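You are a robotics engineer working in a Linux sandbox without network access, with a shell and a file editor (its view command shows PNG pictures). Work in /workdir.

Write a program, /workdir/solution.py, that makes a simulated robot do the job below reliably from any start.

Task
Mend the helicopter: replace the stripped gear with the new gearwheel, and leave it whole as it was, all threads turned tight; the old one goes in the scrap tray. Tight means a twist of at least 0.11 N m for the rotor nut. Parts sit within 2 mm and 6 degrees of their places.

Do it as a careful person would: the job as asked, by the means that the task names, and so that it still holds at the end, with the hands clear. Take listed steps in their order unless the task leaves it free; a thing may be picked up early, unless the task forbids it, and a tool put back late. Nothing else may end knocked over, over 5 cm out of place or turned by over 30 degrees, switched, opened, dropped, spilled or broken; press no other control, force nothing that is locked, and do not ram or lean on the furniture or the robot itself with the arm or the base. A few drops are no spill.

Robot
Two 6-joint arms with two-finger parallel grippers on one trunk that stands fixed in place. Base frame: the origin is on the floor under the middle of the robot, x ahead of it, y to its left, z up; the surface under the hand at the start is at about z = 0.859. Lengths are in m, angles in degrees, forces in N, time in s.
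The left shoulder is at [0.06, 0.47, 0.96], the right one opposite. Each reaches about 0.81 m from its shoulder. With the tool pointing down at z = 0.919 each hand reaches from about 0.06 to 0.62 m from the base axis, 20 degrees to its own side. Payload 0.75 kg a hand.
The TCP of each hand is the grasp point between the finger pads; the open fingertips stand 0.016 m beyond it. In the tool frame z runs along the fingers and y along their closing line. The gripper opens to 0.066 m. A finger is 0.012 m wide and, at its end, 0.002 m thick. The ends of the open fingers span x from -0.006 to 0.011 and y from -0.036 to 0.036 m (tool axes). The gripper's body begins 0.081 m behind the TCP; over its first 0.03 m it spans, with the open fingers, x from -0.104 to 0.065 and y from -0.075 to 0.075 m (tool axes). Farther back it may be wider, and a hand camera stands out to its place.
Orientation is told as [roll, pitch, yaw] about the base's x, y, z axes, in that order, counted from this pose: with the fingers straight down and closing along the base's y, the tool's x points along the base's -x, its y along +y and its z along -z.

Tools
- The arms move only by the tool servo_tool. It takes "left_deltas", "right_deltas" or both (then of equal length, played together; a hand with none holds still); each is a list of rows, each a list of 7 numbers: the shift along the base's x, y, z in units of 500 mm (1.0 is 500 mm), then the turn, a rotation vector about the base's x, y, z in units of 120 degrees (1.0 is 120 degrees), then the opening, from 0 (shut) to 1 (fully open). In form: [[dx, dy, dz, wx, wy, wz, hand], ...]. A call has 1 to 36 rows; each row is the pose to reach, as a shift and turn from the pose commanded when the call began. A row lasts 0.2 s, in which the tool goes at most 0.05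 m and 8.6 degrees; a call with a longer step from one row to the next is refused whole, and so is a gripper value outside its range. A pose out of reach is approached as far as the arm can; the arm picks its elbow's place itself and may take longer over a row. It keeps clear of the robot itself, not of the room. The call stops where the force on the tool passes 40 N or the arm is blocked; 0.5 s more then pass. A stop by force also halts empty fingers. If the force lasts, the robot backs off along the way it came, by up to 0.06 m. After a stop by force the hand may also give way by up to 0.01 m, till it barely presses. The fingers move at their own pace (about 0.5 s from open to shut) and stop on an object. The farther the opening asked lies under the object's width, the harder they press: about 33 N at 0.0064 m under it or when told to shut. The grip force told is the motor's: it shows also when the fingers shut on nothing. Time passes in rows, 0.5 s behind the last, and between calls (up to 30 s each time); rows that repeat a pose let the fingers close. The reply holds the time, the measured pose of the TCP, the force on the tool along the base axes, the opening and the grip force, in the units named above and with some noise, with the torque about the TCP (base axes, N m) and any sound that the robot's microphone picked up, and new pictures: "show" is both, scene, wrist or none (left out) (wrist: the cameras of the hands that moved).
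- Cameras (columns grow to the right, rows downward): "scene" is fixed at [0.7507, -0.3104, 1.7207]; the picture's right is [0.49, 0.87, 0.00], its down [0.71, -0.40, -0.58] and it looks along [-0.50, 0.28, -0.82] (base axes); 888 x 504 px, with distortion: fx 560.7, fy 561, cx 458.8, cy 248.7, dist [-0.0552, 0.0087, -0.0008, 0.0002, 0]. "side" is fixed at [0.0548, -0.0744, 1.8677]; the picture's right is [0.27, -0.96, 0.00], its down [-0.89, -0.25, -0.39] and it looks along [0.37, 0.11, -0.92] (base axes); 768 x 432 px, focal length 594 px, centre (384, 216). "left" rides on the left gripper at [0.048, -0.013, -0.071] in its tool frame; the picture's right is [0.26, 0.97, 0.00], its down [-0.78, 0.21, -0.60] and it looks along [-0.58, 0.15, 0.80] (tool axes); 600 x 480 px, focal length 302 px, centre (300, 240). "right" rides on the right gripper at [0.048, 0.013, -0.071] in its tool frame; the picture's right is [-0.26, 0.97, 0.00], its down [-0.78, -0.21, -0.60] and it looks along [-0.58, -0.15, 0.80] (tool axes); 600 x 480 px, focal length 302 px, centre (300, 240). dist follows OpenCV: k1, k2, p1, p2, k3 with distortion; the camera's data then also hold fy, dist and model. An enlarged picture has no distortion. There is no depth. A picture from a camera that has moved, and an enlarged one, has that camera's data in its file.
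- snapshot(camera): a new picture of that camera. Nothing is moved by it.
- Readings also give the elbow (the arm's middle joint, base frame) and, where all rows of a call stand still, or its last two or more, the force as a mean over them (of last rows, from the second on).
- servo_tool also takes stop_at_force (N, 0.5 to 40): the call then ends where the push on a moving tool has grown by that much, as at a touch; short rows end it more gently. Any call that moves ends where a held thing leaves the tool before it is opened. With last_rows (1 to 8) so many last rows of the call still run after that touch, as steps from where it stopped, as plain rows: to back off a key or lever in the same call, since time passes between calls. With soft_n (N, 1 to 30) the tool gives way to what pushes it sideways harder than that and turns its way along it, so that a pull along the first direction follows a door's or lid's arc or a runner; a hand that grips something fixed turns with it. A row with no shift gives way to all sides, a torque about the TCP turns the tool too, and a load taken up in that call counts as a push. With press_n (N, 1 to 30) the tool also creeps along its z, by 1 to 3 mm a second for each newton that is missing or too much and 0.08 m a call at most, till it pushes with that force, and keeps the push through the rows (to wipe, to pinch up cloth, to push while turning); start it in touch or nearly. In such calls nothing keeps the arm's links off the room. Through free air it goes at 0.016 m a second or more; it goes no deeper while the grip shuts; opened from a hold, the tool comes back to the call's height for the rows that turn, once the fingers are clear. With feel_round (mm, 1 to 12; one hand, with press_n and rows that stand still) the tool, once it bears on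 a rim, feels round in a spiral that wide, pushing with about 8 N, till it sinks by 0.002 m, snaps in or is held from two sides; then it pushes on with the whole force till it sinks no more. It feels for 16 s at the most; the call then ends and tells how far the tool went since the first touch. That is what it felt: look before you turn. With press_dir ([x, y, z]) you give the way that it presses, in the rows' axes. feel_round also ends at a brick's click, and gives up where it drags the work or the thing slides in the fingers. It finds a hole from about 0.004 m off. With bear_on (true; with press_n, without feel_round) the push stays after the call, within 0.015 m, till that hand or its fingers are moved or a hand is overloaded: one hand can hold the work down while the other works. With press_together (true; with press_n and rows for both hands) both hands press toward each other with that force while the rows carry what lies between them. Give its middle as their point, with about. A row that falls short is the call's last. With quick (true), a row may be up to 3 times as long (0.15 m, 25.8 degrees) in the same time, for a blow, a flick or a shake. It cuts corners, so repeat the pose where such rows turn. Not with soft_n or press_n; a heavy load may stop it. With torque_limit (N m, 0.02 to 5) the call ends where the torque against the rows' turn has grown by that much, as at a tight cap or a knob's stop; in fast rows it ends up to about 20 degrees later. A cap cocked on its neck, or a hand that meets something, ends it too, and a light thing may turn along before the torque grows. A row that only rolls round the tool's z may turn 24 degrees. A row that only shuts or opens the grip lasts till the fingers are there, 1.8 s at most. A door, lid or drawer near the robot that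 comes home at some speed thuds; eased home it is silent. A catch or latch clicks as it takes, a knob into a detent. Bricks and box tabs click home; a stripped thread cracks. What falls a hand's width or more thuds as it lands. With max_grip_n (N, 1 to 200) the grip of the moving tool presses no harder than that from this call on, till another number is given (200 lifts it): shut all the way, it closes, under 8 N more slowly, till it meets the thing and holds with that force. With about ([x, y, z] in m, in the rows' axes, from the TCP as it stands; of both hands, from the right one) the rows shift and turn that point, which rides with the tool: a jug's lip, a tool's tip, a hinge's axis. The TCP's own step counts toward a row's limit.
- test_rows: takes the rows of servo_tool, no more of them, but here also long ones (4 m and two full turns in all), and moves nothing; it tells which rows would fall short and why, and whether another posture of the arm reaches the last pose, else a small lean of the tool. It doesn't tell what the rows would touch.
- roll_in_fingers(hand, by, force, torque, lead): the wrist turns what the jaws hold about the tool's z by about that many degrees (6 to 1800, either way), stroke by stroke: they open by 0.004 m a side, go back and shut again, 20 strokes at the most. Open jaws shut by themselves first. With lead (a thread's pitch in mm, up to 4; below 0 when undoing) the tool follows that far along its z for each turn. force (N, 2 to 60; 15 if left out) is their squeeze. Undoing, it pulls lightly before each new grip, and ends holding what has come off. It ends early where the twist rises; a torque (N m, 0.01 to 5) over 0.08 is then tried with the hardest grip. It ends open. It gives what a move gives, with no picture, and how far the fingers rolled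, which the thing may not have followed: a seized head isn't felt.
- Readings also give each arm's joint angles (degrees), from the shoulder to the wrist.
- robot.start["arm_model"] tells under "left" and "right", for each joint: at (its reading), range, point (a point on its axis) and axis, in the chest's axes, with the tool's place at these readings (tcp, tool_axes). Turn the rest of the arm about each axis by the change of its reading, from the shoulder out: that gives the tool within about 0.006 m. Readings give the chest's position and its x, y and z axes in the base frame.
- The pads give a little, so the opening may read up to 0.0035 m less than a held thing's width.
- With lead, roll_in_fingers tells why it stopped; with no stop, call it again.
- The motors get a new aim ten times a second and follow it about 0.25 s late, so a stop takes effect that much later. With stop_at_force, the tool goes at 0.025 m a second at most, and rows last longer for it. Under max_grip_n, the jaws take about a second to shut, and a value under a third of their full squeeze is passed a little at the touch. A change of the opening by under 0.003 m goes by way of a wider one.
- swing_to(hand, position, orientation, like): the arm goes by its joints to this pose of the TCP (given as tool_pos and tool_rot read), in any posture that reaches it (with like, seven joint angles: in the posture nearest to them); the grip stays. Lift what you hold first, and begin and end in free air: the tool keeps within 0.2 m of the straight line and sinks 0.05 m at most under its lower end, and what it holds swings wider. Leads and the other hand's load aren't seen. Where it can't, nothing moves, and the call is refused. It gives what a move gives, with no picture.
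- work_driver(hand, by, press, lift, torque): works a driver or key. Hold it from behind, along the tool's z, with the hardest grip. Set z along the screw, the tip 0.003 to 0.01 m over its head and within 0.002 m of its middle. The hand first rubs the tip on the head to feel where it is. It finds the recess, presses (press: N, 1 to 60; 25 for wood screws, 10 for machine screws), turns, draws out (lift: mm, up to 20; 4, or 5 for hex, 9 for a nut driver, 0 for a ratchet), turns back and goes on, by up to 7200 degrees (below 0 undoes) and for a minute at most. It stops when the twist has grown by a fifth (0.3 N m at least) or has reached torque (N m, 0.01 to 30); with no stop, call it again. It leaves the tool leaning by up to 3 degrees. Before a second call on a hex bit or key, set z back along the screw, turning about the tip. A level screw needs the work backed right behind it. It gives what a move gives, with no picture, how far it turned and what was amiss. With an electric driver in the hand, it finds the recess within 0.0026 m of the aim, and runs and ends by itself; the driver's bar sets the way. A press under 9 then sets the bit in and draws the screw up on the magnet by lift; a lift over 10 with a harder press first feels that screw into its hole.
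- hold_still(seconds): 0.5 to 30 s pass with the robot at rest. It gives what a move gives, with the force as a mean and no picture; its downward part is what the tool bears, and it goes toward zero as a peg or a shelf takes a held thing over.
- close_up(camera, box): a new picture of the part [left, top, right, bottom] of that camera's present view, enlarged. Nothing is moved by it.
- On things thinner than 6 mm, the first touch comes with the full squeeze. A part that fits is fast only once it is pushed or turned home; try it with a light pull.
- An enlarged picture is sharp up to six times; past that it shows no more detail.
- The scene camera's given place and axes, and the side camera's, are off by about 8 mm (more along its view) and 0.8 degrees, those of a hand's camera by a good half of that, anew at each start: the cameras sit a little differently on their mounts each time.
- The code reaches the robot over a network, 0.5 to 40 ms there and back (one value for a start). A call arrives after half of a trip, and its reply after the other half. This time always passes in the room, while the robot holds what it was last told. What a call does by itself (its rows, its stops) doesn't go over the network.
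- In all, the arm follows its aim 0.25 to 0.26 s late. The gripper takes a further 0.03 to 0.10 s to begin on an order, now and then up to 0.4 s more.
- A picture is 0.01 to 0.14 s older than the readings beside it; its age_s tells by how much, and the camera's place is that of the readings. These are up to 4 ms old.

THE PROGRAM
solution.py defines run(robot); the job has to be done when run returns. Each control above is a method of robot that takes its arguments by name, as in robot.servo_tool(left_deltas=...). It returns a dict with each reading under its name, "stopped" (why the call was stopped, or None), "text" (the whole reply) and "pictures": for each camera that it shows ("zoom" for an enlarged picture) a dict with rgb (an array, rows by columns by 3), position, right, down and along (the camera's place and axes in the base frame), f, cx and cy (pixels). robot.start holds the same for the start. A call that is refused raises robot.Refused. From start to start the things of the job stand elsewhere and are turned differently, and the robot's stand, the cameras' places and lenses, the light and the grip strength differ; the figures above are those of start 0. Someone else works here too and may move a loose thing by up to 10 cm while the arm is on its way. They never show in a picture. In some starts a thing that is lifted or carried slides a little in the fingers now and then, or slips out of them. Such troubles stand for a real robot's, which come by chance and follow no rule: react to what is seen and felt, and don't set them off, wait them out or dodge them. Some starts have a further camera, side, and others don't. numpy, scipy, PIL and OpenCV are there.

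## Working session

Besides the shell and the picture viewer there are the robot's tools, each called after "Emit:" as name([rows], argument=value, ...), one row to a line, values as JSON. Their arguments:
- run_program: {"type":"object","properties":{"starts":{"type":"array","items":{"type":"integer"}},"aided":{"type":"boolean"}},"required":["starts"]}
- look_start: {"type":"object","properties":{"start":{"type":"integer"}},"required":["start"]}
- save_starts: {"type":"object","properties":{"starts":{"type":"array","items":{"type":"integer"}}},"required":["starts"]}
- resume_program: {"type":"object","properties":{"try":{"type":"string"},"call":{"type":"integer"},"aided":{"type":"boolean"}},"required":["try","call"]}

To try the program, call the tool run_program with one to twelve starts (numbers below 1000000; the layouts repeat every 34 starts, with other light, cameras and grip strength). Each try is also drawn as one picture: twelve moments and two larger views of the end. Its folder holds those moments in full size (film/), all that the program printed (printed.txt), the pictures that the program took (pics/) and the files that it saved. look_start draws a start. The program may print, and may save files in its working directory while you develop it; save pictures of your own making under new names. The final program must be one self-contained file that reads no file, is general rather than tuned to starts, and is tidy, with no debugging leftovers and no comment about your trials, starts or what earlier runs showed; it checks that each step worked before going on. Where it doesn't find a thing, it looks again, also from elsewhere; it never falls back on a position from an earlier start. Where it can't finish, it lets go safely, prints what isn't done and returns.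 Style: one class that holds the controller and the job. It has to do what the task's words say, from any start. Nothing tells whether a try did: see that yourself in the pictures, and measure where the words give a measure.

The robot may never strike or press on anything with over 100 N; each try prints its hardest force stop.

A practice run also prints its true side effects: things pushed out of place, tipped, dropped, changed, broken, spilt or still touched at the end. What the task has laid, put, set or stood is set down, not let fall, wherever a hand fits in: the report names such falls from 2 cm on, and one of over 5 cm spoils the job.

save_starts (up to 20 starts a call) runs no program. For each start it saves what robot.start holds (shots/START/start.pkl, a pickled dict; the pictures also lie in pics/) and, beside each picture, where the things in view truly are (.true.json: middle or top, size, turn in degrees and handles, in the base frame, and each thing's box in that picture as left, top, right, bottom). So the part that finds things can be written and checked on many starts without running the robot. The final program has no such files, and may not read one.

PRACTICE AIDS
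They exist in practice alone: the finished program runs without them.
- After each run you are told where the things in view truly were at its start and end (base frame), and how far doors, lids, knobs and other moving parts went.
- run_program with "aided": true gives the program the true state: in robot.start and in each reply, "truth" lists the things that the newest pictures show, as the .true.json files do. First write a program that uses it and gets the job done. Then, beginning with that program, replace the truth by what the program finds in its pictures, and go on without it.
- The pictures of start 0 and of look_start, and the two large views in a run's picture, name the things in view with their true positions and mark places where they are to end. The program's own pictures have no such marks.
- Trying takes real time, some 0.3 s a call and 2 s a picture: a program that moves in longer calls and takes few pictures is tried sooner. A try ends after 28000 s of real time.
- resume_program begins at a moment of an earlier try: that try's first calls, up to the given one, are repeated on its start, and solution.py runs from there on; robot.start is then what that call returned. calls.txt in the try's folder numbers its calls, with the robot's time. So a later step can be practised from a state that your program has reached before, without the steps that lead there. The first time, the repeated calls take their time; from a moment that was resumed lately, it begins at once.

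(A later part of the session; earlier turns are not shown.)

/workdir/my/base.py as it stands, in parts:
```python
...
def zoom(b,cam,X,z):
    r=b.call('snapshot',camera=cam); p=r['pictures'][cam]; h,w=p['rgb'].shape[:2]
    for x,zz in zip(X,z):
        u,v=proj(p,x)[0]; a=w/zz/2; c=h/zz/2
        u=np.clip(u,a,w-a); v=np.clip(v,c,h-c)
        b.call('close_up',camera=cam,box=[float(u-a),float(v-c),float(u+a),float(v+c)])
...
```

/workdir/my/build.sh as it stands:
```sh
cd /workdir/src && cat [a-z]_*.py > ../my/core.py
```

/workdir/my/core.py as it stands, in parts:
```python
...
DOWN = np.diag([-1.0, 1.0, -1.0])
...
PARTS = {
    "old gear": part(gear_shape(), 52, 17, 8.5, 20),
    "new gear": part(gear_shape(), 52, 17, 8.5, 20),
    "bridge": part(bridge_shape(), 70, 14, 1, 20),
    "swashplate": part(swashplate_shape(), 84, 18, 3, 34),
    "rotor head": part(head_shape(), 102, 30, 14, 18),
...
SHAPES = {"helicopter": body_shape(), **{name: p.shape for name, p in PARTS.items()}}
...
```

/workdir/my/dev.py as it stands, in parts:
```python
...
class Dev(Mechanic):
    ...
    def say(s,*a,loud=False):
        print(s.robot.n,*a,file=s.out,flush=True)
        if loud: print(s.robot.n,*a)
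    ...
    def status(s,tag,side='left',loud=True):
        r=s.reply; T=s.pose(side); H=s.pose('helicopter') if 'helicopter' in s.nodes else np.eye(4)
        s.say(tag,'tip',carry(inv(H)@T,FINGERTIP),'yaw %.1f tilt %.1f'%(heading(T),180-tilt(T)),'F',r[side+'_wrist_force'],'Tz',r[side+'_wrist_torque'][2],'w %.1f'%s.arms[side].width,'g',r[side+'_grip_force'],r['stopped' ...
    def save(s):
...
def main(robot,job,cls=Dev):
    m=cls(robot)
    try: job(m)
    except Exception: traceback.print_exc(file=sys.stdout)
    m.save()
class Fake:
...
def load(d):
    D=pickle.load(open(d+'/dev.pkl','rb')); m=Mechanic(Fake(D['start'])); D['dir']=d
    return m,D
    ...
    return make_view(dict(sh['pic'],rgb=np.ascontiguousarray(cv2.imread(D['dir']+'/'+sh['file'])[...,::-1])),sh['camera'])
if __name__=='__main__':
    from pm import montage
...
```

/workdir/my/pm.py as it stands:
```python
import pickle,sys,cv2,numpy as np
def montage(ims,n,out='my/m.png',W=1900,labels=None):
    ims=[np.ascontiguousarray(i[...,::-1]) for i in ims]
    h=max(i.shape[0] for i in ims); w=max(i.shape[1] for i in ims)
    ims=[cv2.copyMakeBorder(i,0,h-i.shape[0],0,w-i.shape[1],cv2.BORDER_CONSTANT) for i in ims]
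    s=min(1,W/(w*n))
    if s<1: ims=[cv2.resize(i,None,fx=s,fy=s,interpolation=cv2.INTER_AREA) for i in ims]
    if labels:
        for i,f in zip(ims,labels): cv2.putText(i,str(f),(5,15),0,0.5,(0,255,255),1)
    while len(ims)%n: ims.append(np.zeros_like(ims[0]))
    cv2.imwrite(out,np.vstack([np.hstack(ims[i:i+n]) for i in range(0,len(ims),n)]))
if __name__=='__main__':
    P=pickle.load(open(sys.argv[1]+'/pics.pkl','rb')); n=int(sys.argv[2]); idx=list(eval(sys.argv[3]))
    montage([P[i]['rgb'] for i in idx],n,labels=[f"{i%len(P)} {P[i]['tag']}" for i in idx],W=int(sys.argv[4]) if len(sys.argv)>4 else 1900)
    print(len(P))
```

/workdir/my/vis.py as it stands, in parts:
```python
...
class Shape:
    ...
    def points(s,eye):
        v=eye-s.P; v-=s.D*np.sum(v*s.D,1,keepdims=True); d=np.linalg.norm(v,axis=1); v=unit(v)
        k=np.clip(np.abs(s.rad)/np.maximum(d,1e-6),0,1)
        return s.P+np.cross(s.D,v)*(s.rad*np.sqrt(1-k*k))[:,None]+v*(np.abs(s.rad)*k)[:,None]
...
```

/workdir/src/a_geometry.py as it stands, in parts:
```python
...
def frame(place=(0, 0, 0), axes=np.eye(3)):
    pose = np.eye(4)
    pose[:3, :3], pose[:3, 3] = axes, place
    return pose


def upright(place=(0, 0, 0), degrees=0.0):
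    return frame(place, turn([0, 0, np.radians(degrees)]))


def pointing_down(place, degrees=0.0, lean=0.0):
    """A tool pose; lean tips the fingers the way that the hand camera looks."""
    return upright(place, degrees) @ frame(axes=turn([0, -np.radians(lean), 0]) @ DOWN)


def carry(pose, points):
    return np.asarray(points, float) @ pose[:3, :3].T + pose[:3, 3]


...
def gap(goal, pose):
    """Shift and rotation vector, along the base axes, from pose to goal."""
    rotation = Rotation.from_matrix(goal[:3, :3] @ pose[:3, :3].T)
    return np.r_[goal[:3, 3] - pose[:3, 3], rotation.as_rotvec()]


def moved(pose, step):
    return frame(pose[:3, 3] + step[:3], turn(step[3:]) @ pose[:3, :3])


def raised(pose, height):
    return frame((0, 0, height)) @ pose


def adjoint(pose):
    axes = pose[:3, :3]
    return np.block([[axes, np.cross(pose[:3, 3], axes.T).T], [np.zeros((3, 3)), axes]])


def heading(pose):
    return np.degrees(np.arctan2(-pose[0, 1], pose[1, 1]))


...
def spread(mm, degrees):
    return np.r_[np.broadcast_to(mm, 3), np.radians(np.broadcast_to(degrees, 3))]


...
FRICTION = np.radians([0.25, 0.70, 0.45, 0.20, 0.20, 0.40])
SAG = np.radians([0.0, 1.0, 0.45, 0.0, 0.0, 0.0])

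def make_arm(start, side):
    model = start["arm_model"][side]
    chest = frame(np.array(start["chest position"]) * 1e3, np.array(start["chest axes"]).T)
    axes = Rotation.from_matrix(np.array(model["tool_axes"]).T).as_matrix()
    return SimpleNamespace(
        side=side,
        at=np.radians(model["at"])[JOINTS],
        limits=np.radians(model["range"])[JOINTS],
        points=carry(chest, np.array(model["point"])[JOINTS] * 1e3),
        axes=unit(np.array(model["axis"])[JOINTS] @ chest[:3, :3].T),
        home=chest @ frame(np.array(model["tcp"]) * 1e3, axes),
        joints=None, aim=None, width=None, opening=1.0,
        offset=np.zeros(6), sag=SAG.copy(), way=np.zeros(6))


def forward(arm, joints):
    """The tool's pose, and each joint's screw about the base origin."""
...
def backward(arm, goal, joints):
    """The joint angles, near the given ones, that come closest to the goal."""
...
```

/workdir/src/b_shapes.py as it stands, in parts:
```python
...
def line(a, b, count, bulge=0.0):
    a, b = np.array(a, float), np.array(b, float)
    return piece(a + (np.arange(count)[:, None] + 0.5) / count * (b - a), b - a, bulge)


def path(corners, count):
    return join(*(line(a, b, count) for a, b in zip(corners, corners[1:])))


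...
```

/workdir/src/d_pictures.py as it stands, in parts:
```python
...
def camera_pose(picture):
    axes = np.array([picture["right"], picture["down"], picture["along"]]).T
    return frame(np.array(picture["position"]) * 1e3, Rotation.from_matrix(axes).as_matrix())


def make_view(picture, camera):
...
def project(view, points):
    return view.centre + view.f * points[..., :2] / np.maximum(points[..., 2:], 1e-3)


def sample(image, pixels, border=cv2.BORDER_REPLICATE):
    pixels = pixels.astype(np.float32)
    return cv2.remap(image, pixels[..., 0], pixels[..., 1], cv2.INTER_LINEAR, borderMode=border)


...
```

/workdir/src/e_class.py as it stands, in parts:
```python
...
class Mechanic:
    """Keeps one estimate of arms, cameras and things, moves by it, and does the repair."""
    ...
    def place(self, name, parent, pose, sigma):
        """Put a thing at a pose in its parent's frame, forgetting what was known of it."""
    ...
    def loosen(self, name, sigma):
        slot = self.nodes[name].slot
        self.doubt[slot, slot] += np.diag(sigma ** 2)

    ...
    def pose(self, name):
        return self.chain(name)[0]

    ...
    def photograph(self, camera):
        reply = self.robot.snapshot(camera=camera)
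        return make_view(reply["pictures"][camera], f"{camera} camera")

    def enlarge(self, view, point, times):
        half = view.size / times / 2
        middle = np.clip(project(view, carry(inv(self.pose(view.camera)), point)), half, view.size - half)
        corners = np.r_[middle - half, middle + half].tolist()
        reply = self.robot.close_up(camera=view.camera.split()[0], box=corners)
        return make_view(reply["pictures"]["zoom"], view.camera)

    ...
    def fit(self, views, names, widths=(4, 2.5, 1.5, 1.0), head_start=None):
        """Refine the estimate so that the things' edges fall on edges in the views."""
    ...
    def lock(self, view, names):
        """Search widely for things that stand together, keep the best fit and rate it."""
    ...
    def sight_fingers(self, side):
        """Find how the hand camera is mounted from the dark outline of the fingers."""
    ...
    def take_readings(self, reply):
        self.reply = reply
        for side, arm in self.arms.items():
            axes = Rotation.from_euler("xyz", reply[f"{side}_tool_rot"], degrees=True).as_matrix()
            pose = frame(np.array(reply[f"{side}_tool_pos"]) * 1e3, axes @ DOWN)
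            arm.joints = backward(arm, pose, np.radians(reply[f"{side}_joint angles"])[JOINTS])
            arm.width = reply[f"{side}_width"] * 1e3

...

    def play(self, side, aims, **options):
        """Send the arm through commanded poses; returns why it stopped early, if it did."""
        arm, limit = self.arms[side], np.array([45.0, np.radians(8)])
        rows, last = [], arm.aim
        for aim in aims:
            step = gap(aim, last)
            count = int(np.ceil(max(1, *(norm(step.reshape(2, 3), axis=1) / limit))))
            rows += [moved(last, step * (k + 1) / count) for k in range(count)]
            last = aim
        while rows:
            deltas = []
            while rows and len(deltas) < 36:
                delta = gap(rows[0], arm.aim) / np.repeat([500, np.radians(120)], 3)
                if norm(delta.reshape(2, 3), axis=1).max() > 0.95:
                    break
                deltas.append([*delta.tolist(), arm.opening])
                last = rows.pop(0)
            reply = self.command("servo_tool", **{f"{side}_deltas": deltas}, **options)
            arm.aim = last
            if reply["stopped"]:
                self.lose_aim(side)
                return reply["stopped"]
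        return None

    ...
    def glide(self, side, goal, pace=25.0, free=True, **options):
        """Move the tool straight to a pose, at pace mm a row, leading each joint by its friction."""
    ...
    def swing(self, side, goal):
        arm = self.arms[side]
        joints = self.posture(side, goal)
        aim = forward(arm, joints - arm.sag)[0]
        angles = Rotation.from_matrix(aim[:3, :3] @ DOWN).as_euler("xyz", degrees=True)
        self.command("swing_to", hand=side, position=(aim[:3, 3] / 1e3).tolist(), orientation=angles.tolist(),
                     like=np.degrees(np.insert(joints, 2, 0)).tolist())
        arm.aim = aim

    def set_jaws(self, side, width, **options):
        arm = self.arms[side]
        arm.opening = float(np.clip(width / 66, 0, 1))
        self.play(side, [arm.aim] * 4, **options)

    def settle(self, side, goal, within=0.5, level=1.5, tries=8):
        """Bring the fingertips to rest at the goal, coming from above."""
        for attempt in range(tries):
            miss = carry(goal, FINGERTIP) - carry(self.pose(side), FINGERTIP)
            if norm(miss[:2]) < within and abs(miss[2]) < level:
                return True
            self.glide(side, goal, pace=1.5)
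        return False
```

View /workdir/my/m.png

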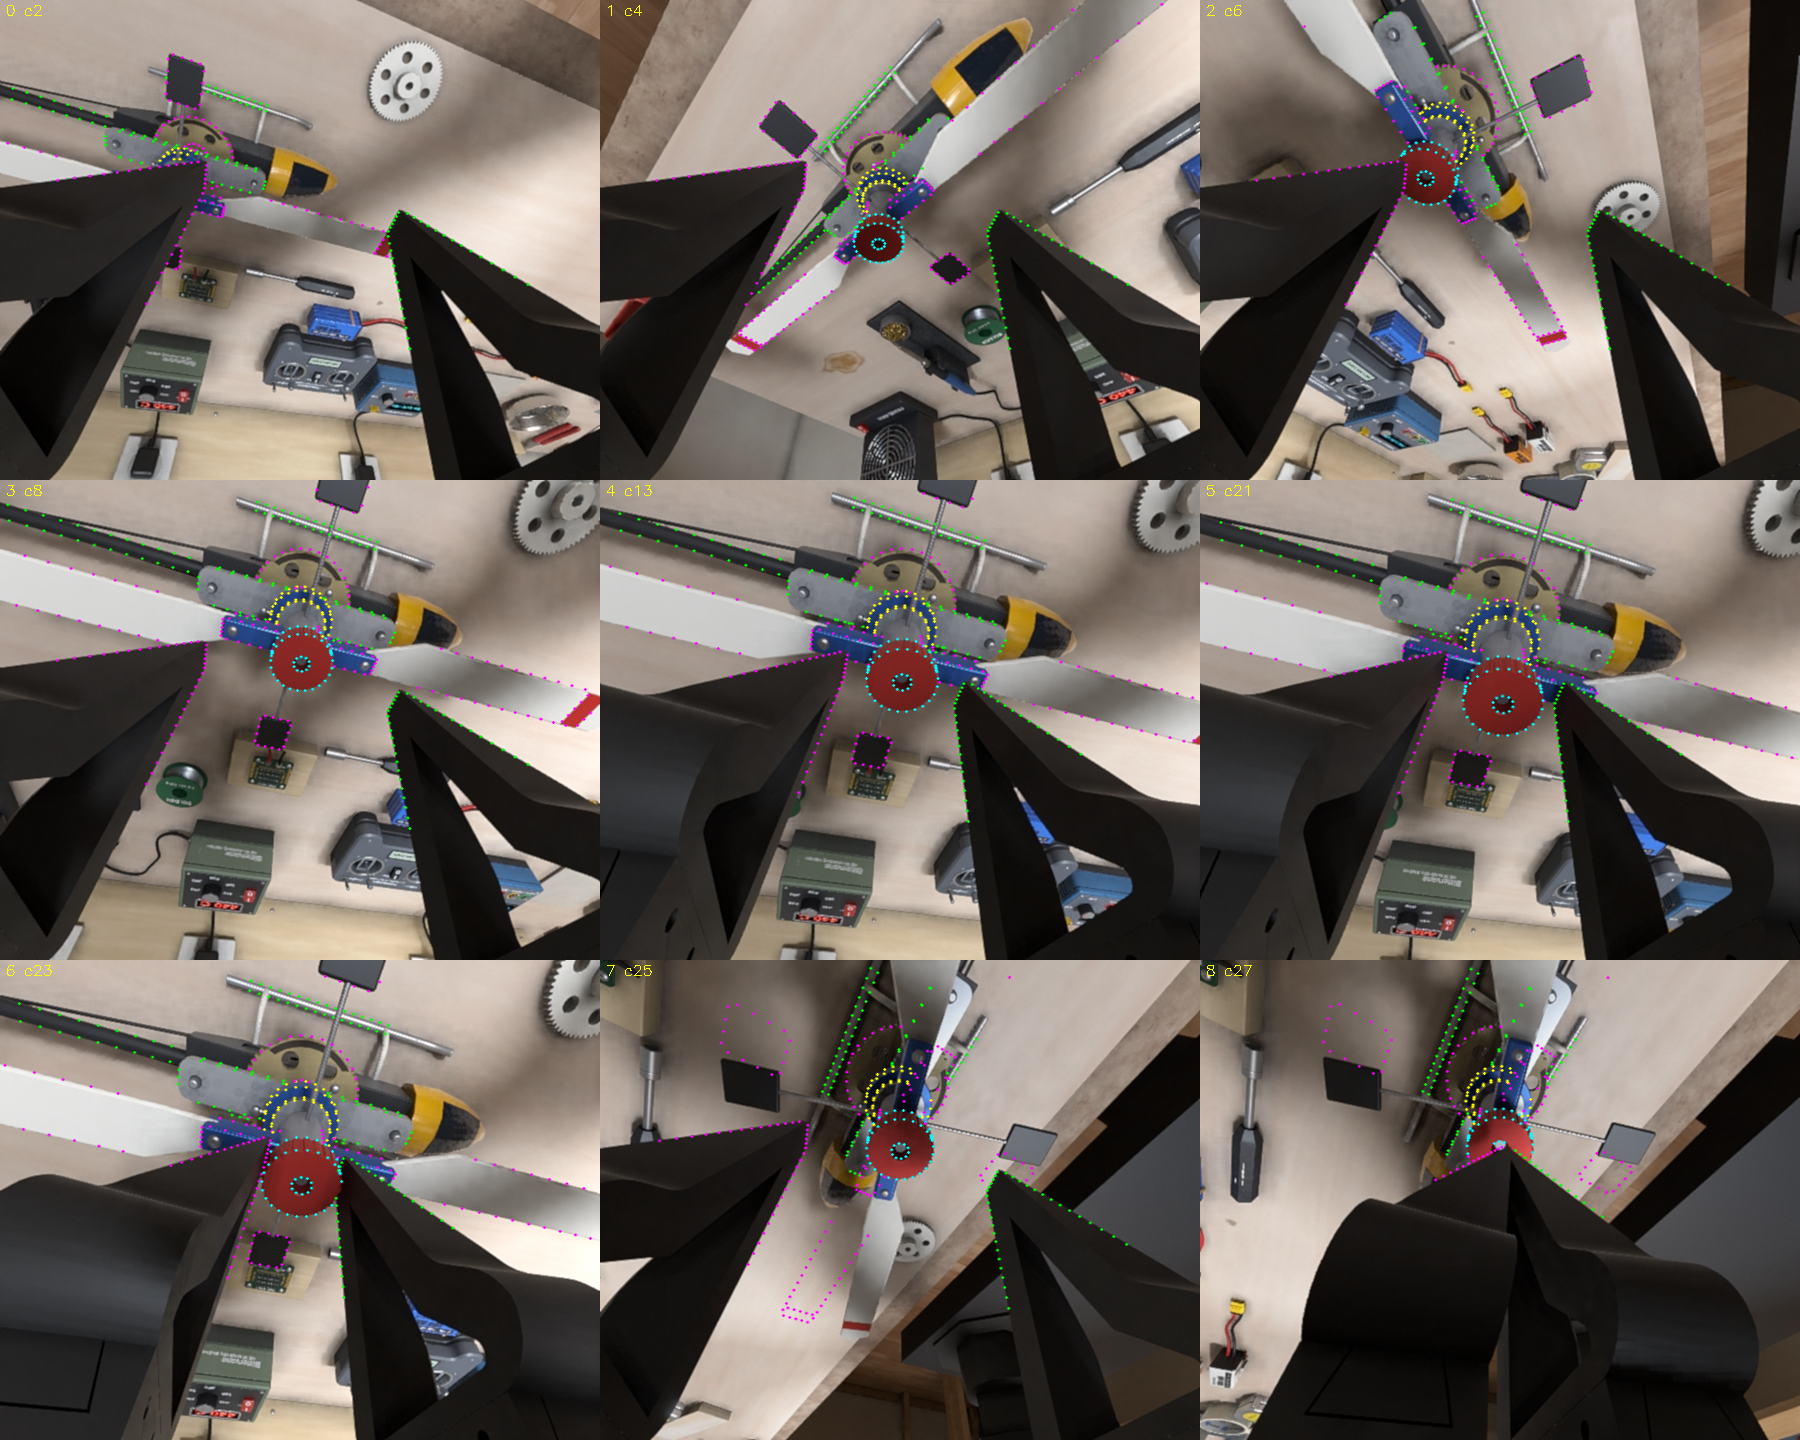

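```bash
cd /workdir && cat > my/top.py <<'E'
from dev import *
import json
from pm import montage
ims=[]
for i in map(int,sys.argv[1:]):
    s=pickle.load(open(f'shots/{i}/start.pkl','rb')); t={x['name']:x for x in json.load(open(f'shots/{i}/pics/000_scene.true.json'))['things']}
    c=np.array(t['rotor nut']['centre'])*1e3
    for cam in('scene','side'):
        p=s['pictures'][cam]; v=make_view(p,cam)
        X=np.stack(np.meshgrid(np.arange(300,-250,-1.5),np.arange(700,-500,-1.5),indexing='ij'),-1); X=np.dstack([X+c[:2],868+0*X[...,0]])
        im=sample(v.rgb,project(v,carry(inv(camera_pose(p)),X)),cv2.BORDER_CONSTANT)
        for k in range(-5,8): cv2.line(im,(int((700-100*k)/1.5),0),(int((700-100*k)/1.5),8 if k else 20),(0,255,0),1)
        for k in range(-2,4): cv2.line(im,(0,int((300-100*k)/1.5)),(8 if k else 20,int((300-100*k)/1.5)),(0,255,0),1)
        ims.append(im)
montage(ims,2)
E
python3 my/top.py 0 1 6 19
```

```text
(no output)
```

View /workdir/my/m.png

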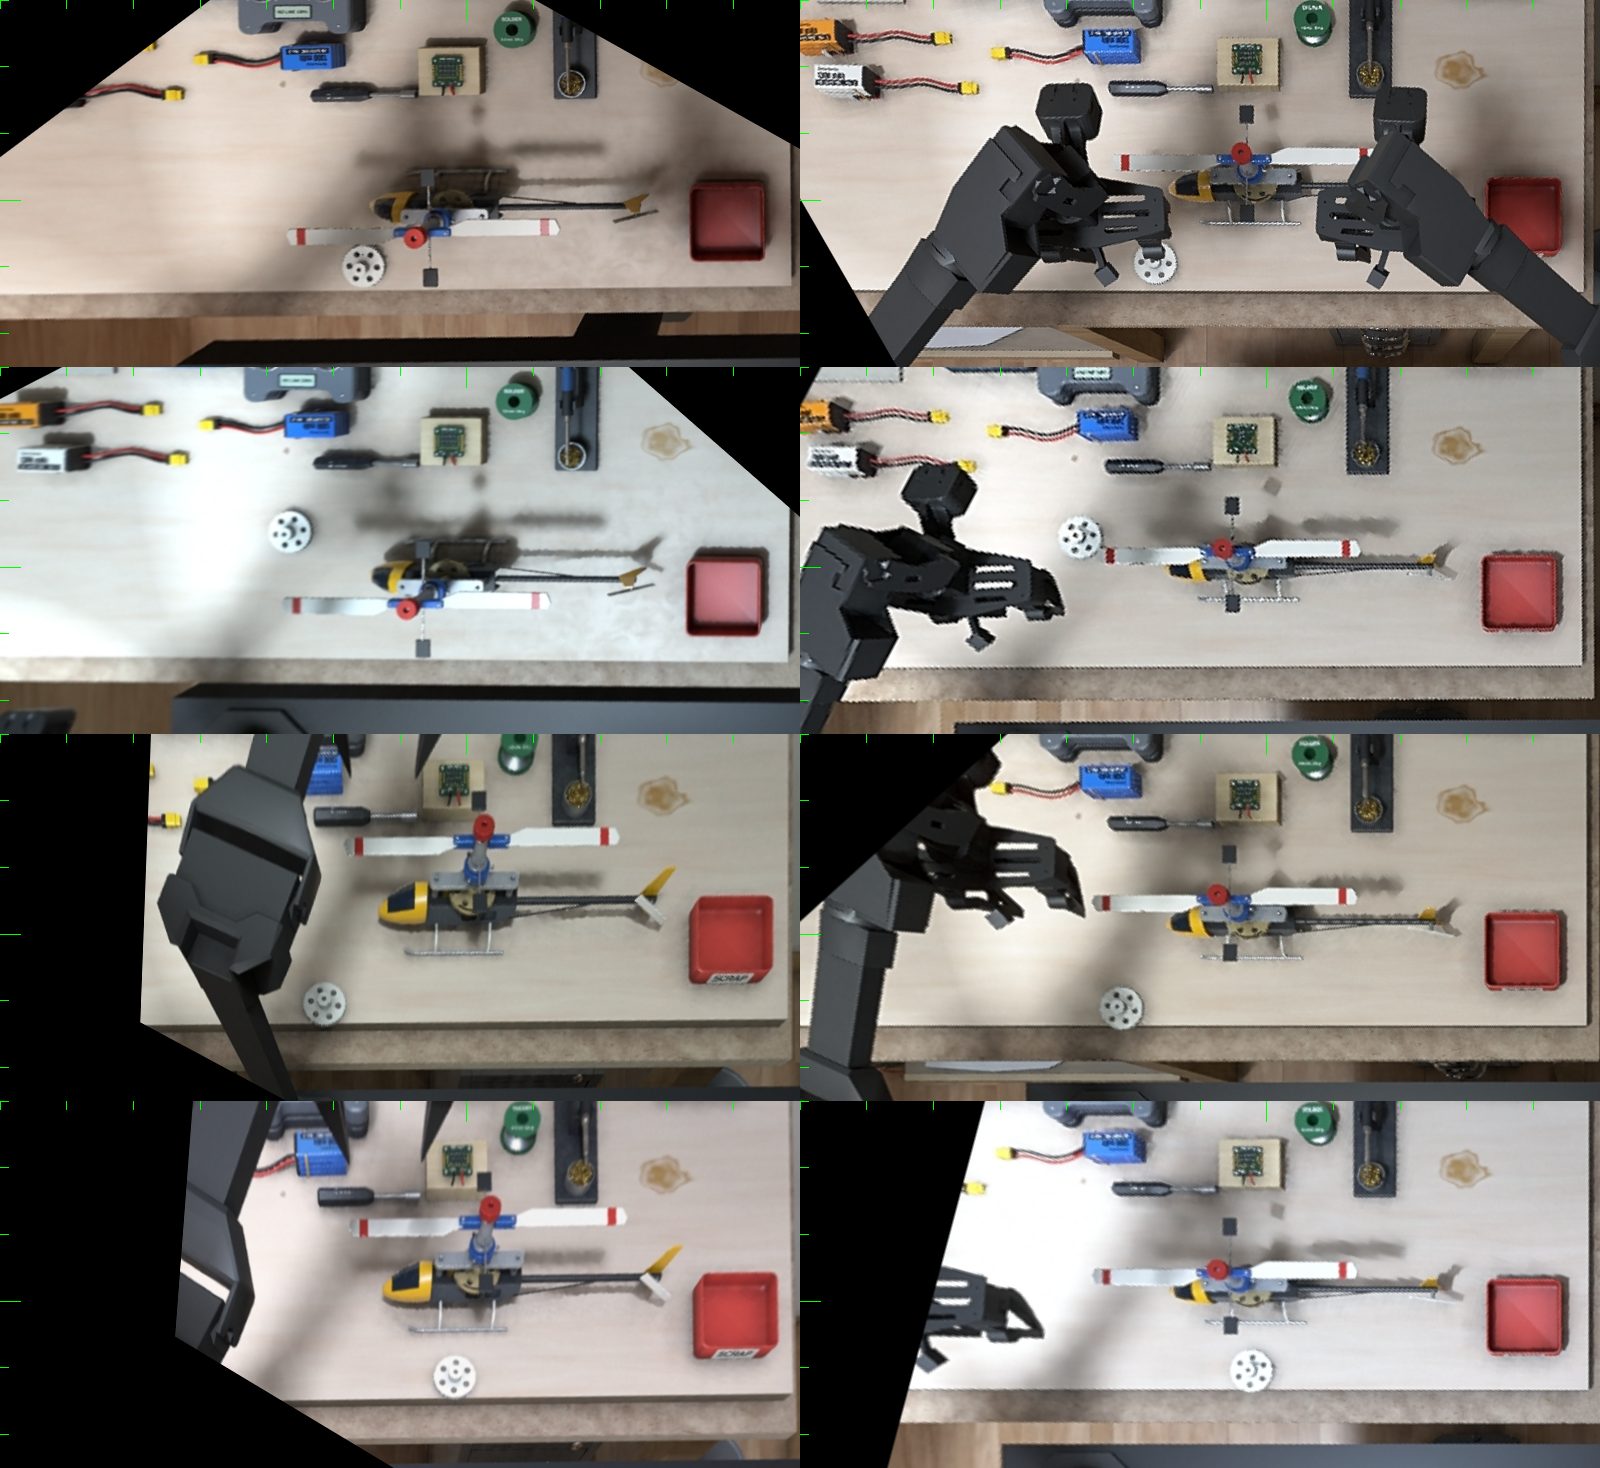

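```bash
cd /workdir && python3 - <<'E'
import re
p='src/e_class.py'; s=open(p).read()
s=s.replace('''def play(self, side, aims, **options):''','''def play(self, side, aims, degrees_a_row=8, **options):''').replace("np.array([45.0, np.radians(8)])","np.array([45.0, np.radians(degrees_a_row)])")
s=s.replace('''    def set_jaws(''','''    def roll(self, side, degrees, pace=20.0, **options):
        """Turn the wrist alone, counterclockwise as seen from above."""
        arm = self.arms[side]
        count = int(np.ceil(abs(degrees) / pace))
        aims = [arm.aim @ upright(degrees=-degrees * (k + 1) / count) for k in range(count)]
        arm.way[5] = np.sign(degrees * forward(arm, arm.joints)[1][5, 5])
        return self.play(side, aims, degrees_a_row=23, **options)

    def set_jaws(''')
s=s.replace('''    def settle(self, side, goal, within=0.5, level=1.5, tries=8):''','''    def settle(self, side, goal, within=0.5, level=1.2, tries=8):''')
open(p,'w').write(s)
E
bash my/build.sh; cat > solution.py <<'E'
import sys; sys.path.insert(0,'/workdir/my')
from dev import *
L='left'
STACK=['rotor head','nut','swashplate','bridge','old gear','helicopter']
NAMES={'nut':'rotor nut','rotor head':'rotor head','swashplate':'swashplate','bridge':'bearing bridge','old gear':'stripped gear','new gear':'gearwheel','helicopter':'model helicopter'}
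def tr(m,*ns): m.say({n:(t['centre'],t['yaw'],t['tilt']) for n in ns for t in [m.robot.truth[NAMES[n]]]},loud=True)
def look(m,tag,zoom=None):
    m.tag=tag; v=m.photograph(L); vs=[v]
    if zoom: vs.append(m.enlarge(v,carry(m.pose(zoom[0]),zoom[1]),zoom[2]))
    m.fit(vs,[n for n in m.nodes if n in SHAPES and not n.startswith('right')])
def grip_pose(m,n,yaw,x=2):
    return m.pose(n)@pointing_down((0,0,PARTS[n].grip+16),yaw)@frame((-x,0,0))
def job(m):
    t=m.robot.truth['rotor nut']; c=np.array(t['centre'])*1e3
    m.place('helicopter',None,upright((c[0],c[1],868)),spread((10,10,2),(0.1,0.1,2)))
    for n in STACK[:-1]: m.place(n,'helicopter',frame((0,0,PARTS[n].seat)),spread(0.2,0.2))
    H=m.pose('helicopter')
    m.swing(L,H@pointing_down((-60,60,225),0))
    m.sight_fingers(L); m.lock(m.lastview,STACK)
    for p,y in [((-20,40,195),-60),((-30,10,190),50),((0,0,185),0)]:
        m.glide(L,m.pose('helicopter')@pointing_down(p,y)); look(m,'cal')
    m.set_jaws(L,36)
    G=grip_pose(m,'nut',-60,0); m.glide(L,raised(G,16),pace=15); look(m,'hover')
    G=grip_pose(m,'nut',-60,0); m.glide(L,G,pace=2); m.settle(L,G); m.status('down')
    for k in range(9):
        m.set_jaws(L,0,max_grip_n=15); m.status('shut')
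        if k==0:
            tz=[]
            for j in range(15): m.roll(L,2); tz.append((m.reply['left_tool_rot'][2],m.reply['left_wrist_torque'][2]))
            m.say(tz,loud=True); m.roll(L,150)
        else: m.roll(L,180)
        m.status('rolled'); m.set_jaws(L,36); m.roll(L,-180)
        m.loosen('helicopter',spread((1,1,0),(0,0,2))); m.loosen('nut',spread((0,0,.6),0)); m.loosen('rotor head',spread(0,(0,0,10)))
        m.tag='stroke'; v=m.photograph(L); m.lock(v,['rotor head']); m.fit([v],STACK); m.say('nut',m.nodes['nut'].pose[:3,3],heading(m.pose('rotor head')),loud=True); tr(m,'nut','rotor head','helicopter')
        G=grip_pose(m,'nut',-60,0); m.settle(L,G)
def run(robot): main(robot,job)
E
```

```text
(no output)
```

Emit:
run_program(starts=[0], aided=true)

```text
start 0: the program ran to its end; ended at 164 s after 133 calls; force stops 0; side effects: none; picture: runs/010_start0/film.png
truly, at the start (base frame, m): gearwheel middle [0.348, 0.279, 0.876], turned -93.0 degrees; bearing bridge middle [0.448, 0.12, 0.945], turned -90.0 degrees; swashplate middle [0.448, 0.12, 0.961], turned -90.0 degrees; rotor head middle [0.448, 0.12, 0.985], turned -90.0 degrees; rotor nut middle [0.448, 0.12, 1.006], turned -90.0 degrees; stripped gear middle [0.448, 0.12, 0.928], turned -90.0 degrees; scrap tray top [0.413, -0.265, 0.872], turned -90.0 degrees; model helicopter middle [0.448, 0.042, 0.938], turned -90.0 degrees; scrap tray middle [0.413, -0.265, 0.881], turned -90.0 degrees; nut driver middle [0.605, 0.27, 0.877], turned 180.0 degrees; brass wool ball middle [0.62, -0.04, 0.888], turned -90.0 degrees
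truly, at the end (base frame, m): gearwheel middle [0.348, 0.279, 0.876], turned -93.0 degrees; bearing bridge middle [0.438, 0.126, 0.945], turned -48.0 degrees; swashplate middle [0.438, 0.126, 0.961], turned -48.0 degrees; rotor head middle [0.439, 0.126, 0.985], turned -47.0 degrees; rotor nut middle [0.438, 0.126, 1.011], turned 107.0 degrees; stripped gear middle [0.438, 0.126, 0.928], turned -48.0 degrees; scrap tray top [0.413, -0.265, 0.872], turned -90.0 degrees; model helicopter middle [0.49, 0.068, 0.938], turned -48.0 degrees; speed controller board middle [0.64, 0.14, 0.882], turned -90.0 degrees; nut driver middle [0.605, 0.27, 0.877], turned 180.0 degrees; brass wool ball middle [0.62, -0.04, 0.888], turned -90.0 degrees; solder reel middle [0.7, 0.045, 0.88], turned -90.0 degrees; flight battery middle [0.665, 0.341, 0.883], turned 91.0 degrees; soldering iron stand middle [0.685, -0.04, 0.889], turned -90.0 degrees; scrap tray middle [0.413, -0.265, 0.881], turned -90.0 degrees; soldering iron middle [0.699, -0.04, 0.907], turned -90.0 degrees
truly, parts that move: pitch stick turns from 0 (shut) to 27 (open) degrees: -0 at the start, -0 to -0 on the way, -0 at the end
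.14] 40.12943781071877
63 {'nut': ([0.447, 0.123, 1.008], 97.0, 0), 'rotor head': ([0.447, 0.123, 0.985], -50.0, 0), 'helicopter': ([0.496, 0.063, 0.938], -51.0, 0)}
66 shut tip [ -1.95   3.89 136.02] yaw -53.3 tilt 0.3 F [-5.8, 4.8, -0.5] Tz 0.03 w 23.6 g 16.9 
68 rolled tip [  2.82  -4.07 136.31] yaw 125.9 tilt 0.3 F [0.0, 0.0, 2.8] Tz -0.08 w 23.7 g 15.6 
72 nut [  0.19  -0.1  133.62] 40.842053576985045
72 {'nut': ([0.447, 0.124, 1.008], -81.0, 0), 'rotor head': ([0.447, 0.124, 0.985], -49.0, 0), 'helicopter': ([0.497, 0.065, 0.938], -50.0, 0)}
75 shut tip [ -2.8    3.39 135.59] yaw -51.3 tilt 0.2 F [11.9, -9.7, 3.9] Tz -0.13 w 23.8 g 16.6 
77 rolled tip [ -1.14  -2.65 136.8 ] yaw 128.0 tilt 0.4 F [-8.3, 8.5, -2.3] Tz -0.14 w 23.3 g 15.4 
81 nut [  0.2   -0.11 133.78] 43.647868397856904
81 {'nut': ([0.443, 0.125, 1.009], 101.0, 0), 'rotor head': ([0.443, 0.125, 0.985], -47.0, 0), 'helicopter': ([0.495, 0.067, 0.938], -48.0, 0)}
83 shut tip [ -2.26   3.7  136.06] yaw -52.0 tilt 0.3 F [6.7, -5.1, -0.5] Tz 0.1 w 23.7 g 12.1 
85 rolled tip [ -0.09  -2.91 136.52] yaw 126.5 tilt 0.4 F [0.9, -0.5, -0.5] Tz -0.12 w 23.6 g 12.5 
89 nut [  0.2   -0.12 134.29] 43.68513944778164
89 {'nut': ([0.441, 0.126, 1.009], -80.0, 0), 'rotor head': ([0.441, 0.126, 0.985], -47.0, 0), 'helicopter': ([0.493, 0.068, 0.938], -48.0, 0)}
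96 shut tip [ -2.35   2.96 136.05] yaw -51.5 tilt 0.6 F [-3.8, 4.7, 0.2] Tz -0.11 w 23.6 g 12.0 
98 rolled tip [  2.02  -4.48 136.67] yaw 127.9 tilt 0.5 F [3.2, -0.9, 3.6] Tz -0.1 w 23.7 g 16.0 
102 nut [  0.2   -0.13 134.88] 42.69797661629648
102 {'nut': ([0.441, 0.125, 1.01], 102.0, 0), 'rotor head': ([0.441, 0.125, 0.985], -47.0, 0), 'helicopter': ([0.493, 0.067, 0.938], -48.0, 0)}
104 shut tip [ -2.23   4.22 136.45] yaw -51.1 tilt 0.2 F [9.9, -9.7, 3.4] Tz 0.07 w 23.6 g 12.3 
106 rolled tip [  0.35  -2.97 136.93] yaw 128.0 tilt 0.1 F [7.5, -6.2, 0.5] Tz -0.1 w 23.6 g 12.6 
110 nut [  0.19  -0.14 135.31] 43.46025411596708
110 {'nut': ([0.438, 0.127, 1.01], -77.0, 0), 'rotor head': ([0.438, 0.126, 0.985], -48.0, 0), 'helicopter': ([0.49, 0.069, 0.938], -48.0, 0)}
119 shut tip [ -1.42   1.47 135.89] yaw -49.5 tilt 0.3 F [6.2, -5.5, 7.4] Tz -0.09 w 23.6 g 12.2 
121 rolled tip [  1.58  -3.18 136.22] yaw 129.8 tilt 0.5 F [-6.7, 5.2, -0.5] Tz -0.1 w 23.6 g 13.2 
125 nut [  0.19  -0.14 135.84] 42.83170576892572
125 {'nut': ([0.438, 0.126, 1.011], 107.0, 0), 'rotor head': ([0.439, 0.126, 0.985], -47.0, 0), 'helicopter': ([0.49, 0.068, 0.938], -48.0, 0)}
```

```bash
cd /workdir && head -c 3500 runs/010_start0/printed.txt; python3 my/dev.py runs/010_start0 3 '[4,5,6]'
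```

```text
16 down tip [ -1.88   3.8  133.17] yaw -59.3 tilt 0.2 F [-3.9, 3.8, -2.0] Tz -0.1 w 35.9 g 0.0 
17 shut tip [ -1.46   4.56 133.2 ] yaw -59.2 tilt 0.4 F [-4.5, 4.7, -0.6] Tz -0.08 w 23.9 g 12.0 
32 [(-61.2, -0.15), (-59.2, -0.11), (-57.3, -0.12), (-55.3, -0.18), (-53.3, -0.12), (-51.3, -0.11), (-49.4, -0.15), (-47.3, -0.13), (-45.3, -0.1), (-43.4, -0.16), (-41.3, -0.13), (-39.4, -0.16), (-37.4, -0.12), (-35.4, -0.11), (-33.3, -0.12)]
34 rolled tip [  2.41  -2.43 133.66] yaw 120.7 tilt 0.4 F [-6.9, 7.0, -0.9] Tz -0.11 w 23.1 g 15.3 
38 nut [  0.11   0.02 132.11] 2.4139799124886228
38 {'nut': ([0.448, 0.123, 1.007], 94.0, 0), 'rotor head': ([0.448, 0.123, 0.985], -88.0, 0), 'helicopter': ([0.45, 0.045, 0.938], -88.0, 0)}
42 shut tip [ -1.41   2.93 134.6 ] yaw -58.0 tilt 0.3 F [4.2, -5.4, 5.5] Tz 0.12 w 23.2 g 16.3 
44 rolled tip [  2.17  -3.08 134.97] yaw 121.3 tilt 0.6 F [-4.6, 3.1, 1.2] Tz -0.08 w 23.2 g 15.5 
48 nut [  0.14   0.01 132.32] 2.6696337918660826
48 {'nut': ([0.448, 0.123, 1.007], -82.0, 0), 'rotor head': ([0.448, 0.123, 0.985], -88.0, 0), 'helicopter': ([0.45, 0.045, 0.938], -88.0, 0)}
57 shut tip [ -1.7    3.21 136.35] yaw -58.2 tilt 0.2 F [-0.7, 1.4, 0.0] Tz 0.1 w 23.6 g 12.6 
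59 rolled tip [  1.51  -3.25 136.67] yaw 120.7 tilt 0.3 F [-0.3, 1.4, -0.6] Tz -0.05 w 23.6 g 11.7 
63 nut [  0.19  -0.06 133.14] 40.12943781071877
63 {'nut': ([0.447, 0.123, 1.008], 97.0, 0), 'rotor head': ([0.447, 0.123, 0.985], -50.0, 0), 'helicopter': ([0.496, 0.063, 0.938], -51.0, 0)}
66 shut tip [ -1.95   3.89 136.02] yaw -53.3 tilt 0.3 F [-5.8, 4.8, -0.5] Tz 0.03 w 23.6 g 16.9 
68 rolled tip [  2.82  -4.07 136.31] yaw 125.9 tilt 0.3 F [0.0, 0.0, 2.8] Tz -0.08 w 23.7 g 15.6 
72 nut [  0.19  -0.1  133.62] 40.842053576985045
72 {'nut': ([0.447, 0.124, 1.008], -81.0, 0), 'rotor head': ([0.447, 0.124, 0.985], -49.0, 0), 'helicopter': ([0.497, 0.065, 0.938], -50.0, 0)}
75 shut tip [ -2.8    3.39 135.59] yaw -51.3 tilt 0.2 F [11.9, -9.7, 3.9] Tz -0.13 w 23.8 g 16.6 
77 rolled tip [ -1.14  -2.65 136.8 ] yaw 128.0 tilt 0.4 F [-8.3, 8.5, -2.3] Tz -0.14 w 23.3 g 15.4 
81 nut [  0.2   -0.11 133.78] 43.647868397856904
81 {'nut': ([0.443, 0.125, 1.009], 101.0, 0), 'rotor head': ([0.443, 0.125, 0.985], -47.0, 0), 'helicopter': ([0.495, 0.067, 0.938], -48.0, 0)}
83 shut tip [ -2.26   3.7  136.06] yaw -52.0 tilt 0.3 F [6.7, -5.1, -0.5] Tz 0.1 w 23.7 g 12.1 
85 rolled tip [ -0.09  -2.91 136.52] yaw 126.5 tilt 0.4 F [0.9, -0.5, -0.5] Tz -0.12 w 23.6 g 12.5 
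89 nut [  0.2   -0.12 134.29] 43.68513944778164
89 {'nut': ([0.441, 0.126, 1.009], -80.0, 0), 'rotor head': ([0.441, 0.126, 0.985], -47.0, 0), 'helicopter': ([0.493, 0.068, 0.938], -48.0, 0)}
96 shut tip [ -2.35   2.96 136.05] yaw -51.5 tilt 0.6 F [-3.8, 4.7, 0.2] Tz -0.11 w 23.6 g 12.0 
98 rolled tip [  2.02  -4.48 136.67] yaw 127.9 tilt 0.5 F [3.2, -0.9, 3.6] Tz -0.1 w 23.7 g 16.0 
102 nut [  0.2   -0.13 134.88] 42.69797661629648
102 {'nut': ([0.441, 0.125, 1.01], 102.0, 0), 'rotor head': ([0.441, 0.125, 0.985], -47.0, 0), 'helicopter': ([0.493, 0.067, 0.938], -48.0, 0)}
104 shut tip [ -2.23   4.22 136.45] yaw -51.1 tilt 0.2 F [9.9, -9.7, 3.4] Tz 0.07 w 23.6 g 12.3 
106 rolled tip [  0.35  -2.97 136.93] yaw 128.0 tilt 0.1 F [7.5, -6.2, 0.5] Tz -0.1 w 23.6 g 12.6 
110 nut [  0.19  -0.14 135.31] 43.46025411596708
110 {'nut': ([0.438, 0.127, 1.01], -77.0, 0), 'rotor head': ([0.438, 0.126, 0.985], -48.0, 0), 'helicopter': ([0.49, 0.069, 0.938], -48.0, 0)}
119 shut tip [ -1.42   1.47 135.89] yaw -49.5 tilt 0.3 F14
```

View /workdir/my/m.png

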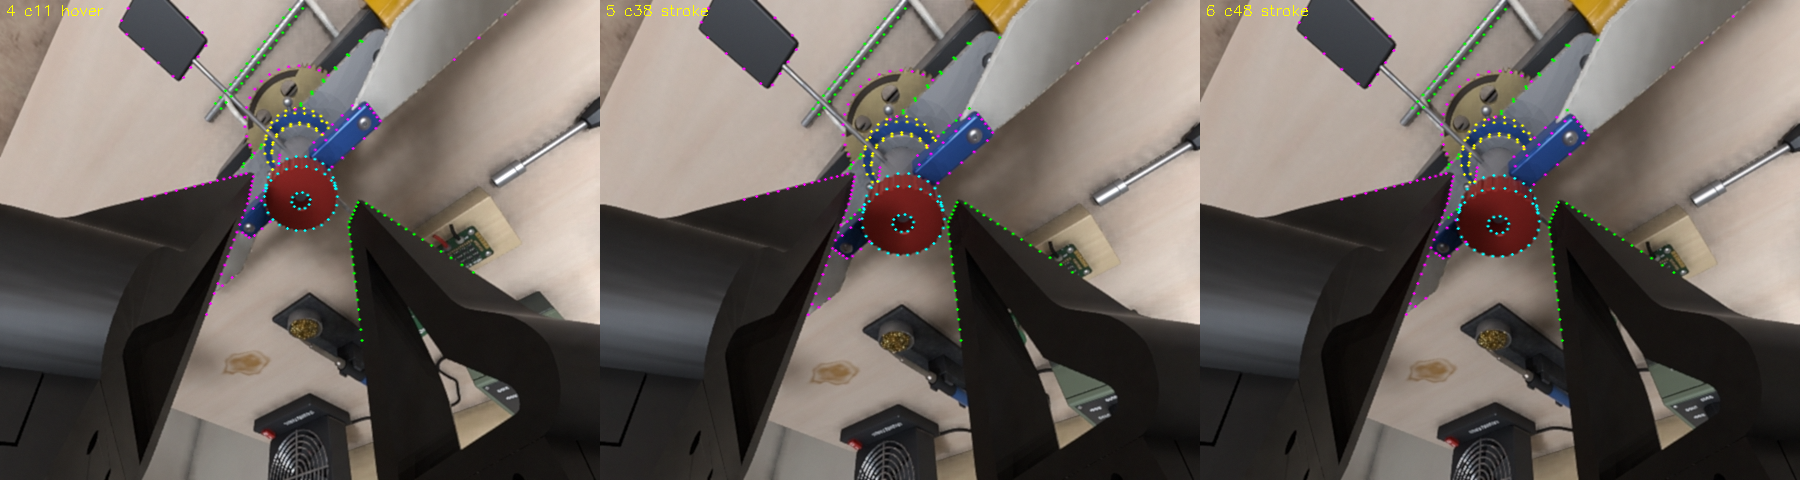

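```bash
cd /workdir && cat > my/stiff.py <<'E'
from dev import *
def track(log,start,side='left'):
    m=Mechanic(Fake(start)); arm=m.arms[side]; aim=None; out=[]
    for n,name,k,r in log:
        if side+'_tool_pos' not in r: continue
        m.take_readings(r)
        if name=='swing_to' and k['hand']==side: aim=frame(np.array(k['position'])*1e3,Rotation.from_euler('xyz',k['orientation'],degrees=True).as_matrix()@DOWN)
        elif name=='servo_tool' and side+'_deltas' in k and aim is not None: aim=moved(aim,np.array(k[side+'_deltas'][-1][:6])*np.repeat([500,np.radians(120)],3))
        elif name=='roll_in_fingers': aim=None
        if r['stopped']: aim=None
        if aim is None: continue
        qc=backward(arm,aim,arm.joints); T,S=forward(arm,arm.joints); J=adjoint(frame(-T[:3,3]))@S; J[:3]/=1e3
        tau=J.T@np.r_[r[side+'_wrist_force'],r[side+'_wrist_torque']]
        out.append(np.r_[n,arm.joints,qc,tau,np.hypot(*(T[:2,3]-arm.points[0,:2]))])
    return np.array(out)
if __name__=='__main__':
  for d in sys.argv[1:]:
    if os.path.exists(d+'/dev.pkl'): D=pickle.load(open(d+'/dev.pkl','rb')); log,start=D['log'],D['start']
    else: log,start=pickle.load(open(d+'/log.pkl','rb')),pickle.load(open(d+'/start.pkl','rb'))
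    o=track(log,start); print(d,len(o))
    for j in range(6):
        e=o[:,1+j]-o[:,7+j]; t=o[:,13+j]; A=np.c_[e,np.ones(len(e))]; c=np.linalg.lstsq(A,t,rcond=None)[0]
        print(j,'K %.1f zero at %.2f deg res %.2f  e range %s'%(c[0],np.degrees(-c[1]/c[0]),np.std(t-A@c),np.degrees(np.percentile(e,[3,25,50,75,97]))))
E
python3 my/stiff.py runs/010_start0 runs/005_start0 runs/005_start1 runs/007_start6
```

```text
runs/010_start0 119
0 K 35.7 zero at 0.09 deg res 0.28  e range [-0.28 -0.14  0.16  0.21  0.33]
1 K 9.0 zero at 2.33 deg res 1.12  e range [0.27 0.66 0.86 1.75 2.06]
2 K 143.6 zero at 0.75 deg res 1.83  e range [0.02 0.44 0.6  0.85 1.63]
3 K 19.4 zero at 0.05 deg res 0.11  e range [-0.28 -0.08 -0.02  0.06  0.18]
4 K 64.8 zero at 0.08 deg res 1.71  e range [-0.6  -0.2  -0.01  0.12  0.34]
5 K 9.4 zero at 0.07 deg res 0.05  e range [-0.81 -0.5  -0.18  0.32  0.88]Traceback (most recent call last):
  File "/workdir/my/stiff.py", line 19, in <module>
    else: log,start=pickle.load(open(d+'/log.pkl','rb')),pickle.load(open(d+'/start.pkl','rb'))
                                                                     ~~~~^^^^^^^^^^^^^^^^^^^^^
FileNotFoundError: [Errno 2] No such file or directory: 'runs/005_start0/start.pkl'
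```

```bash
cd /workdir && python3 - <<'E'
p='src/e_class.py'; s=open(p).read()
s=s.replace('''    def set_jaws(''','''    def bear(self, side, newtons):
        """Lean down on what the hand holds or touches; with 0, neither push nor pull."""
        arm = self.arms[side]
        pose, screws = forward(arm, arm.joints + arm.offset)
        levers = -(adjoint(frame(-pose[:3, 3])) @ screws)[2] / 1e3
        arm.way = np.where(np.abs(levers) > 0.08, np.sign(levers * newtons), 0)
        lead = FRICTION * arm.way + newtons * levers / STIFFNESS
        step = gap(forward(arm, arm.joints - arm.sag + lead)[0], arm.aim)
        self.play(side, [moved(arm.aim, step * share) for share in (0.4, 0.7, 1.0)])

    def set_jaws(''')
open(p,'w').write(s)
p='src/a_geometry.py'; s=open(p).read()
s=s.replace('SAG = np','STIFFNESS = np.array([43.0, 265.0, 227.0, 10.0, 37.0, 10.4])  # N m a radian\nSAG = np')
open(p,'w').write(s)
s=open('solution.py').read()
a=s.index("    G=grip_pose(m,'nut',-60,0); m.glide(L,raised")
s=s[:a]+'''    Y=-150
    G=grip_pose(m,'nut',Y,0); m.glide(L,raised(G,22),pace=15); look(m,'hover')
    G=grip_pose(m,'nut',Y,0); m.glide(L,G,pace=2); m.settle(L,G); m.status('down')
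    for k in range(11):
        m.set_jaws(L,0,max_grip_n=25); z0=m.pose(L)[2,3]; m.bear(L,5); z1=m.pose(L)[2,3]
        m.roll(L,270); z2=m.pose(L)[2,3]; w=m.arms[L].width; m.bear(L,0); z3=m.pose(L)[2,3]
        m.set_jaws(L,36); m.roll(L,-270)
        m.loosen('helicopter',spread((1,1,0),(0,0,2))); m.loosen('nut',spread((0,0,1),0)); m.loosen('rotor head',spread(0,(0,0,10)))
        m.tag='stroke'; v=m.photograph(L); m.lock(v,['rotor head']); m.fit([v],STACK); t=m.robot.truth
        m.say('z',np.array([z0,z1,z2,z3])-884,'w %.1f'%w,'nut %.1f'%m.nodes['nut'].pose[2,3],t['rotor nut']['centre'],t['rotor nut']['yaw'],t['rotor head']['yaw'],t['model helicopter']['yaw'],loud=True)
        G=grip_pose(m,'nut',Y,0); m.settle(L,G)
def run(robot): main(robot,job)
'''
open('solution.py','w').write(s)
E
bash my/build.sh
```

```text
(no output)
```

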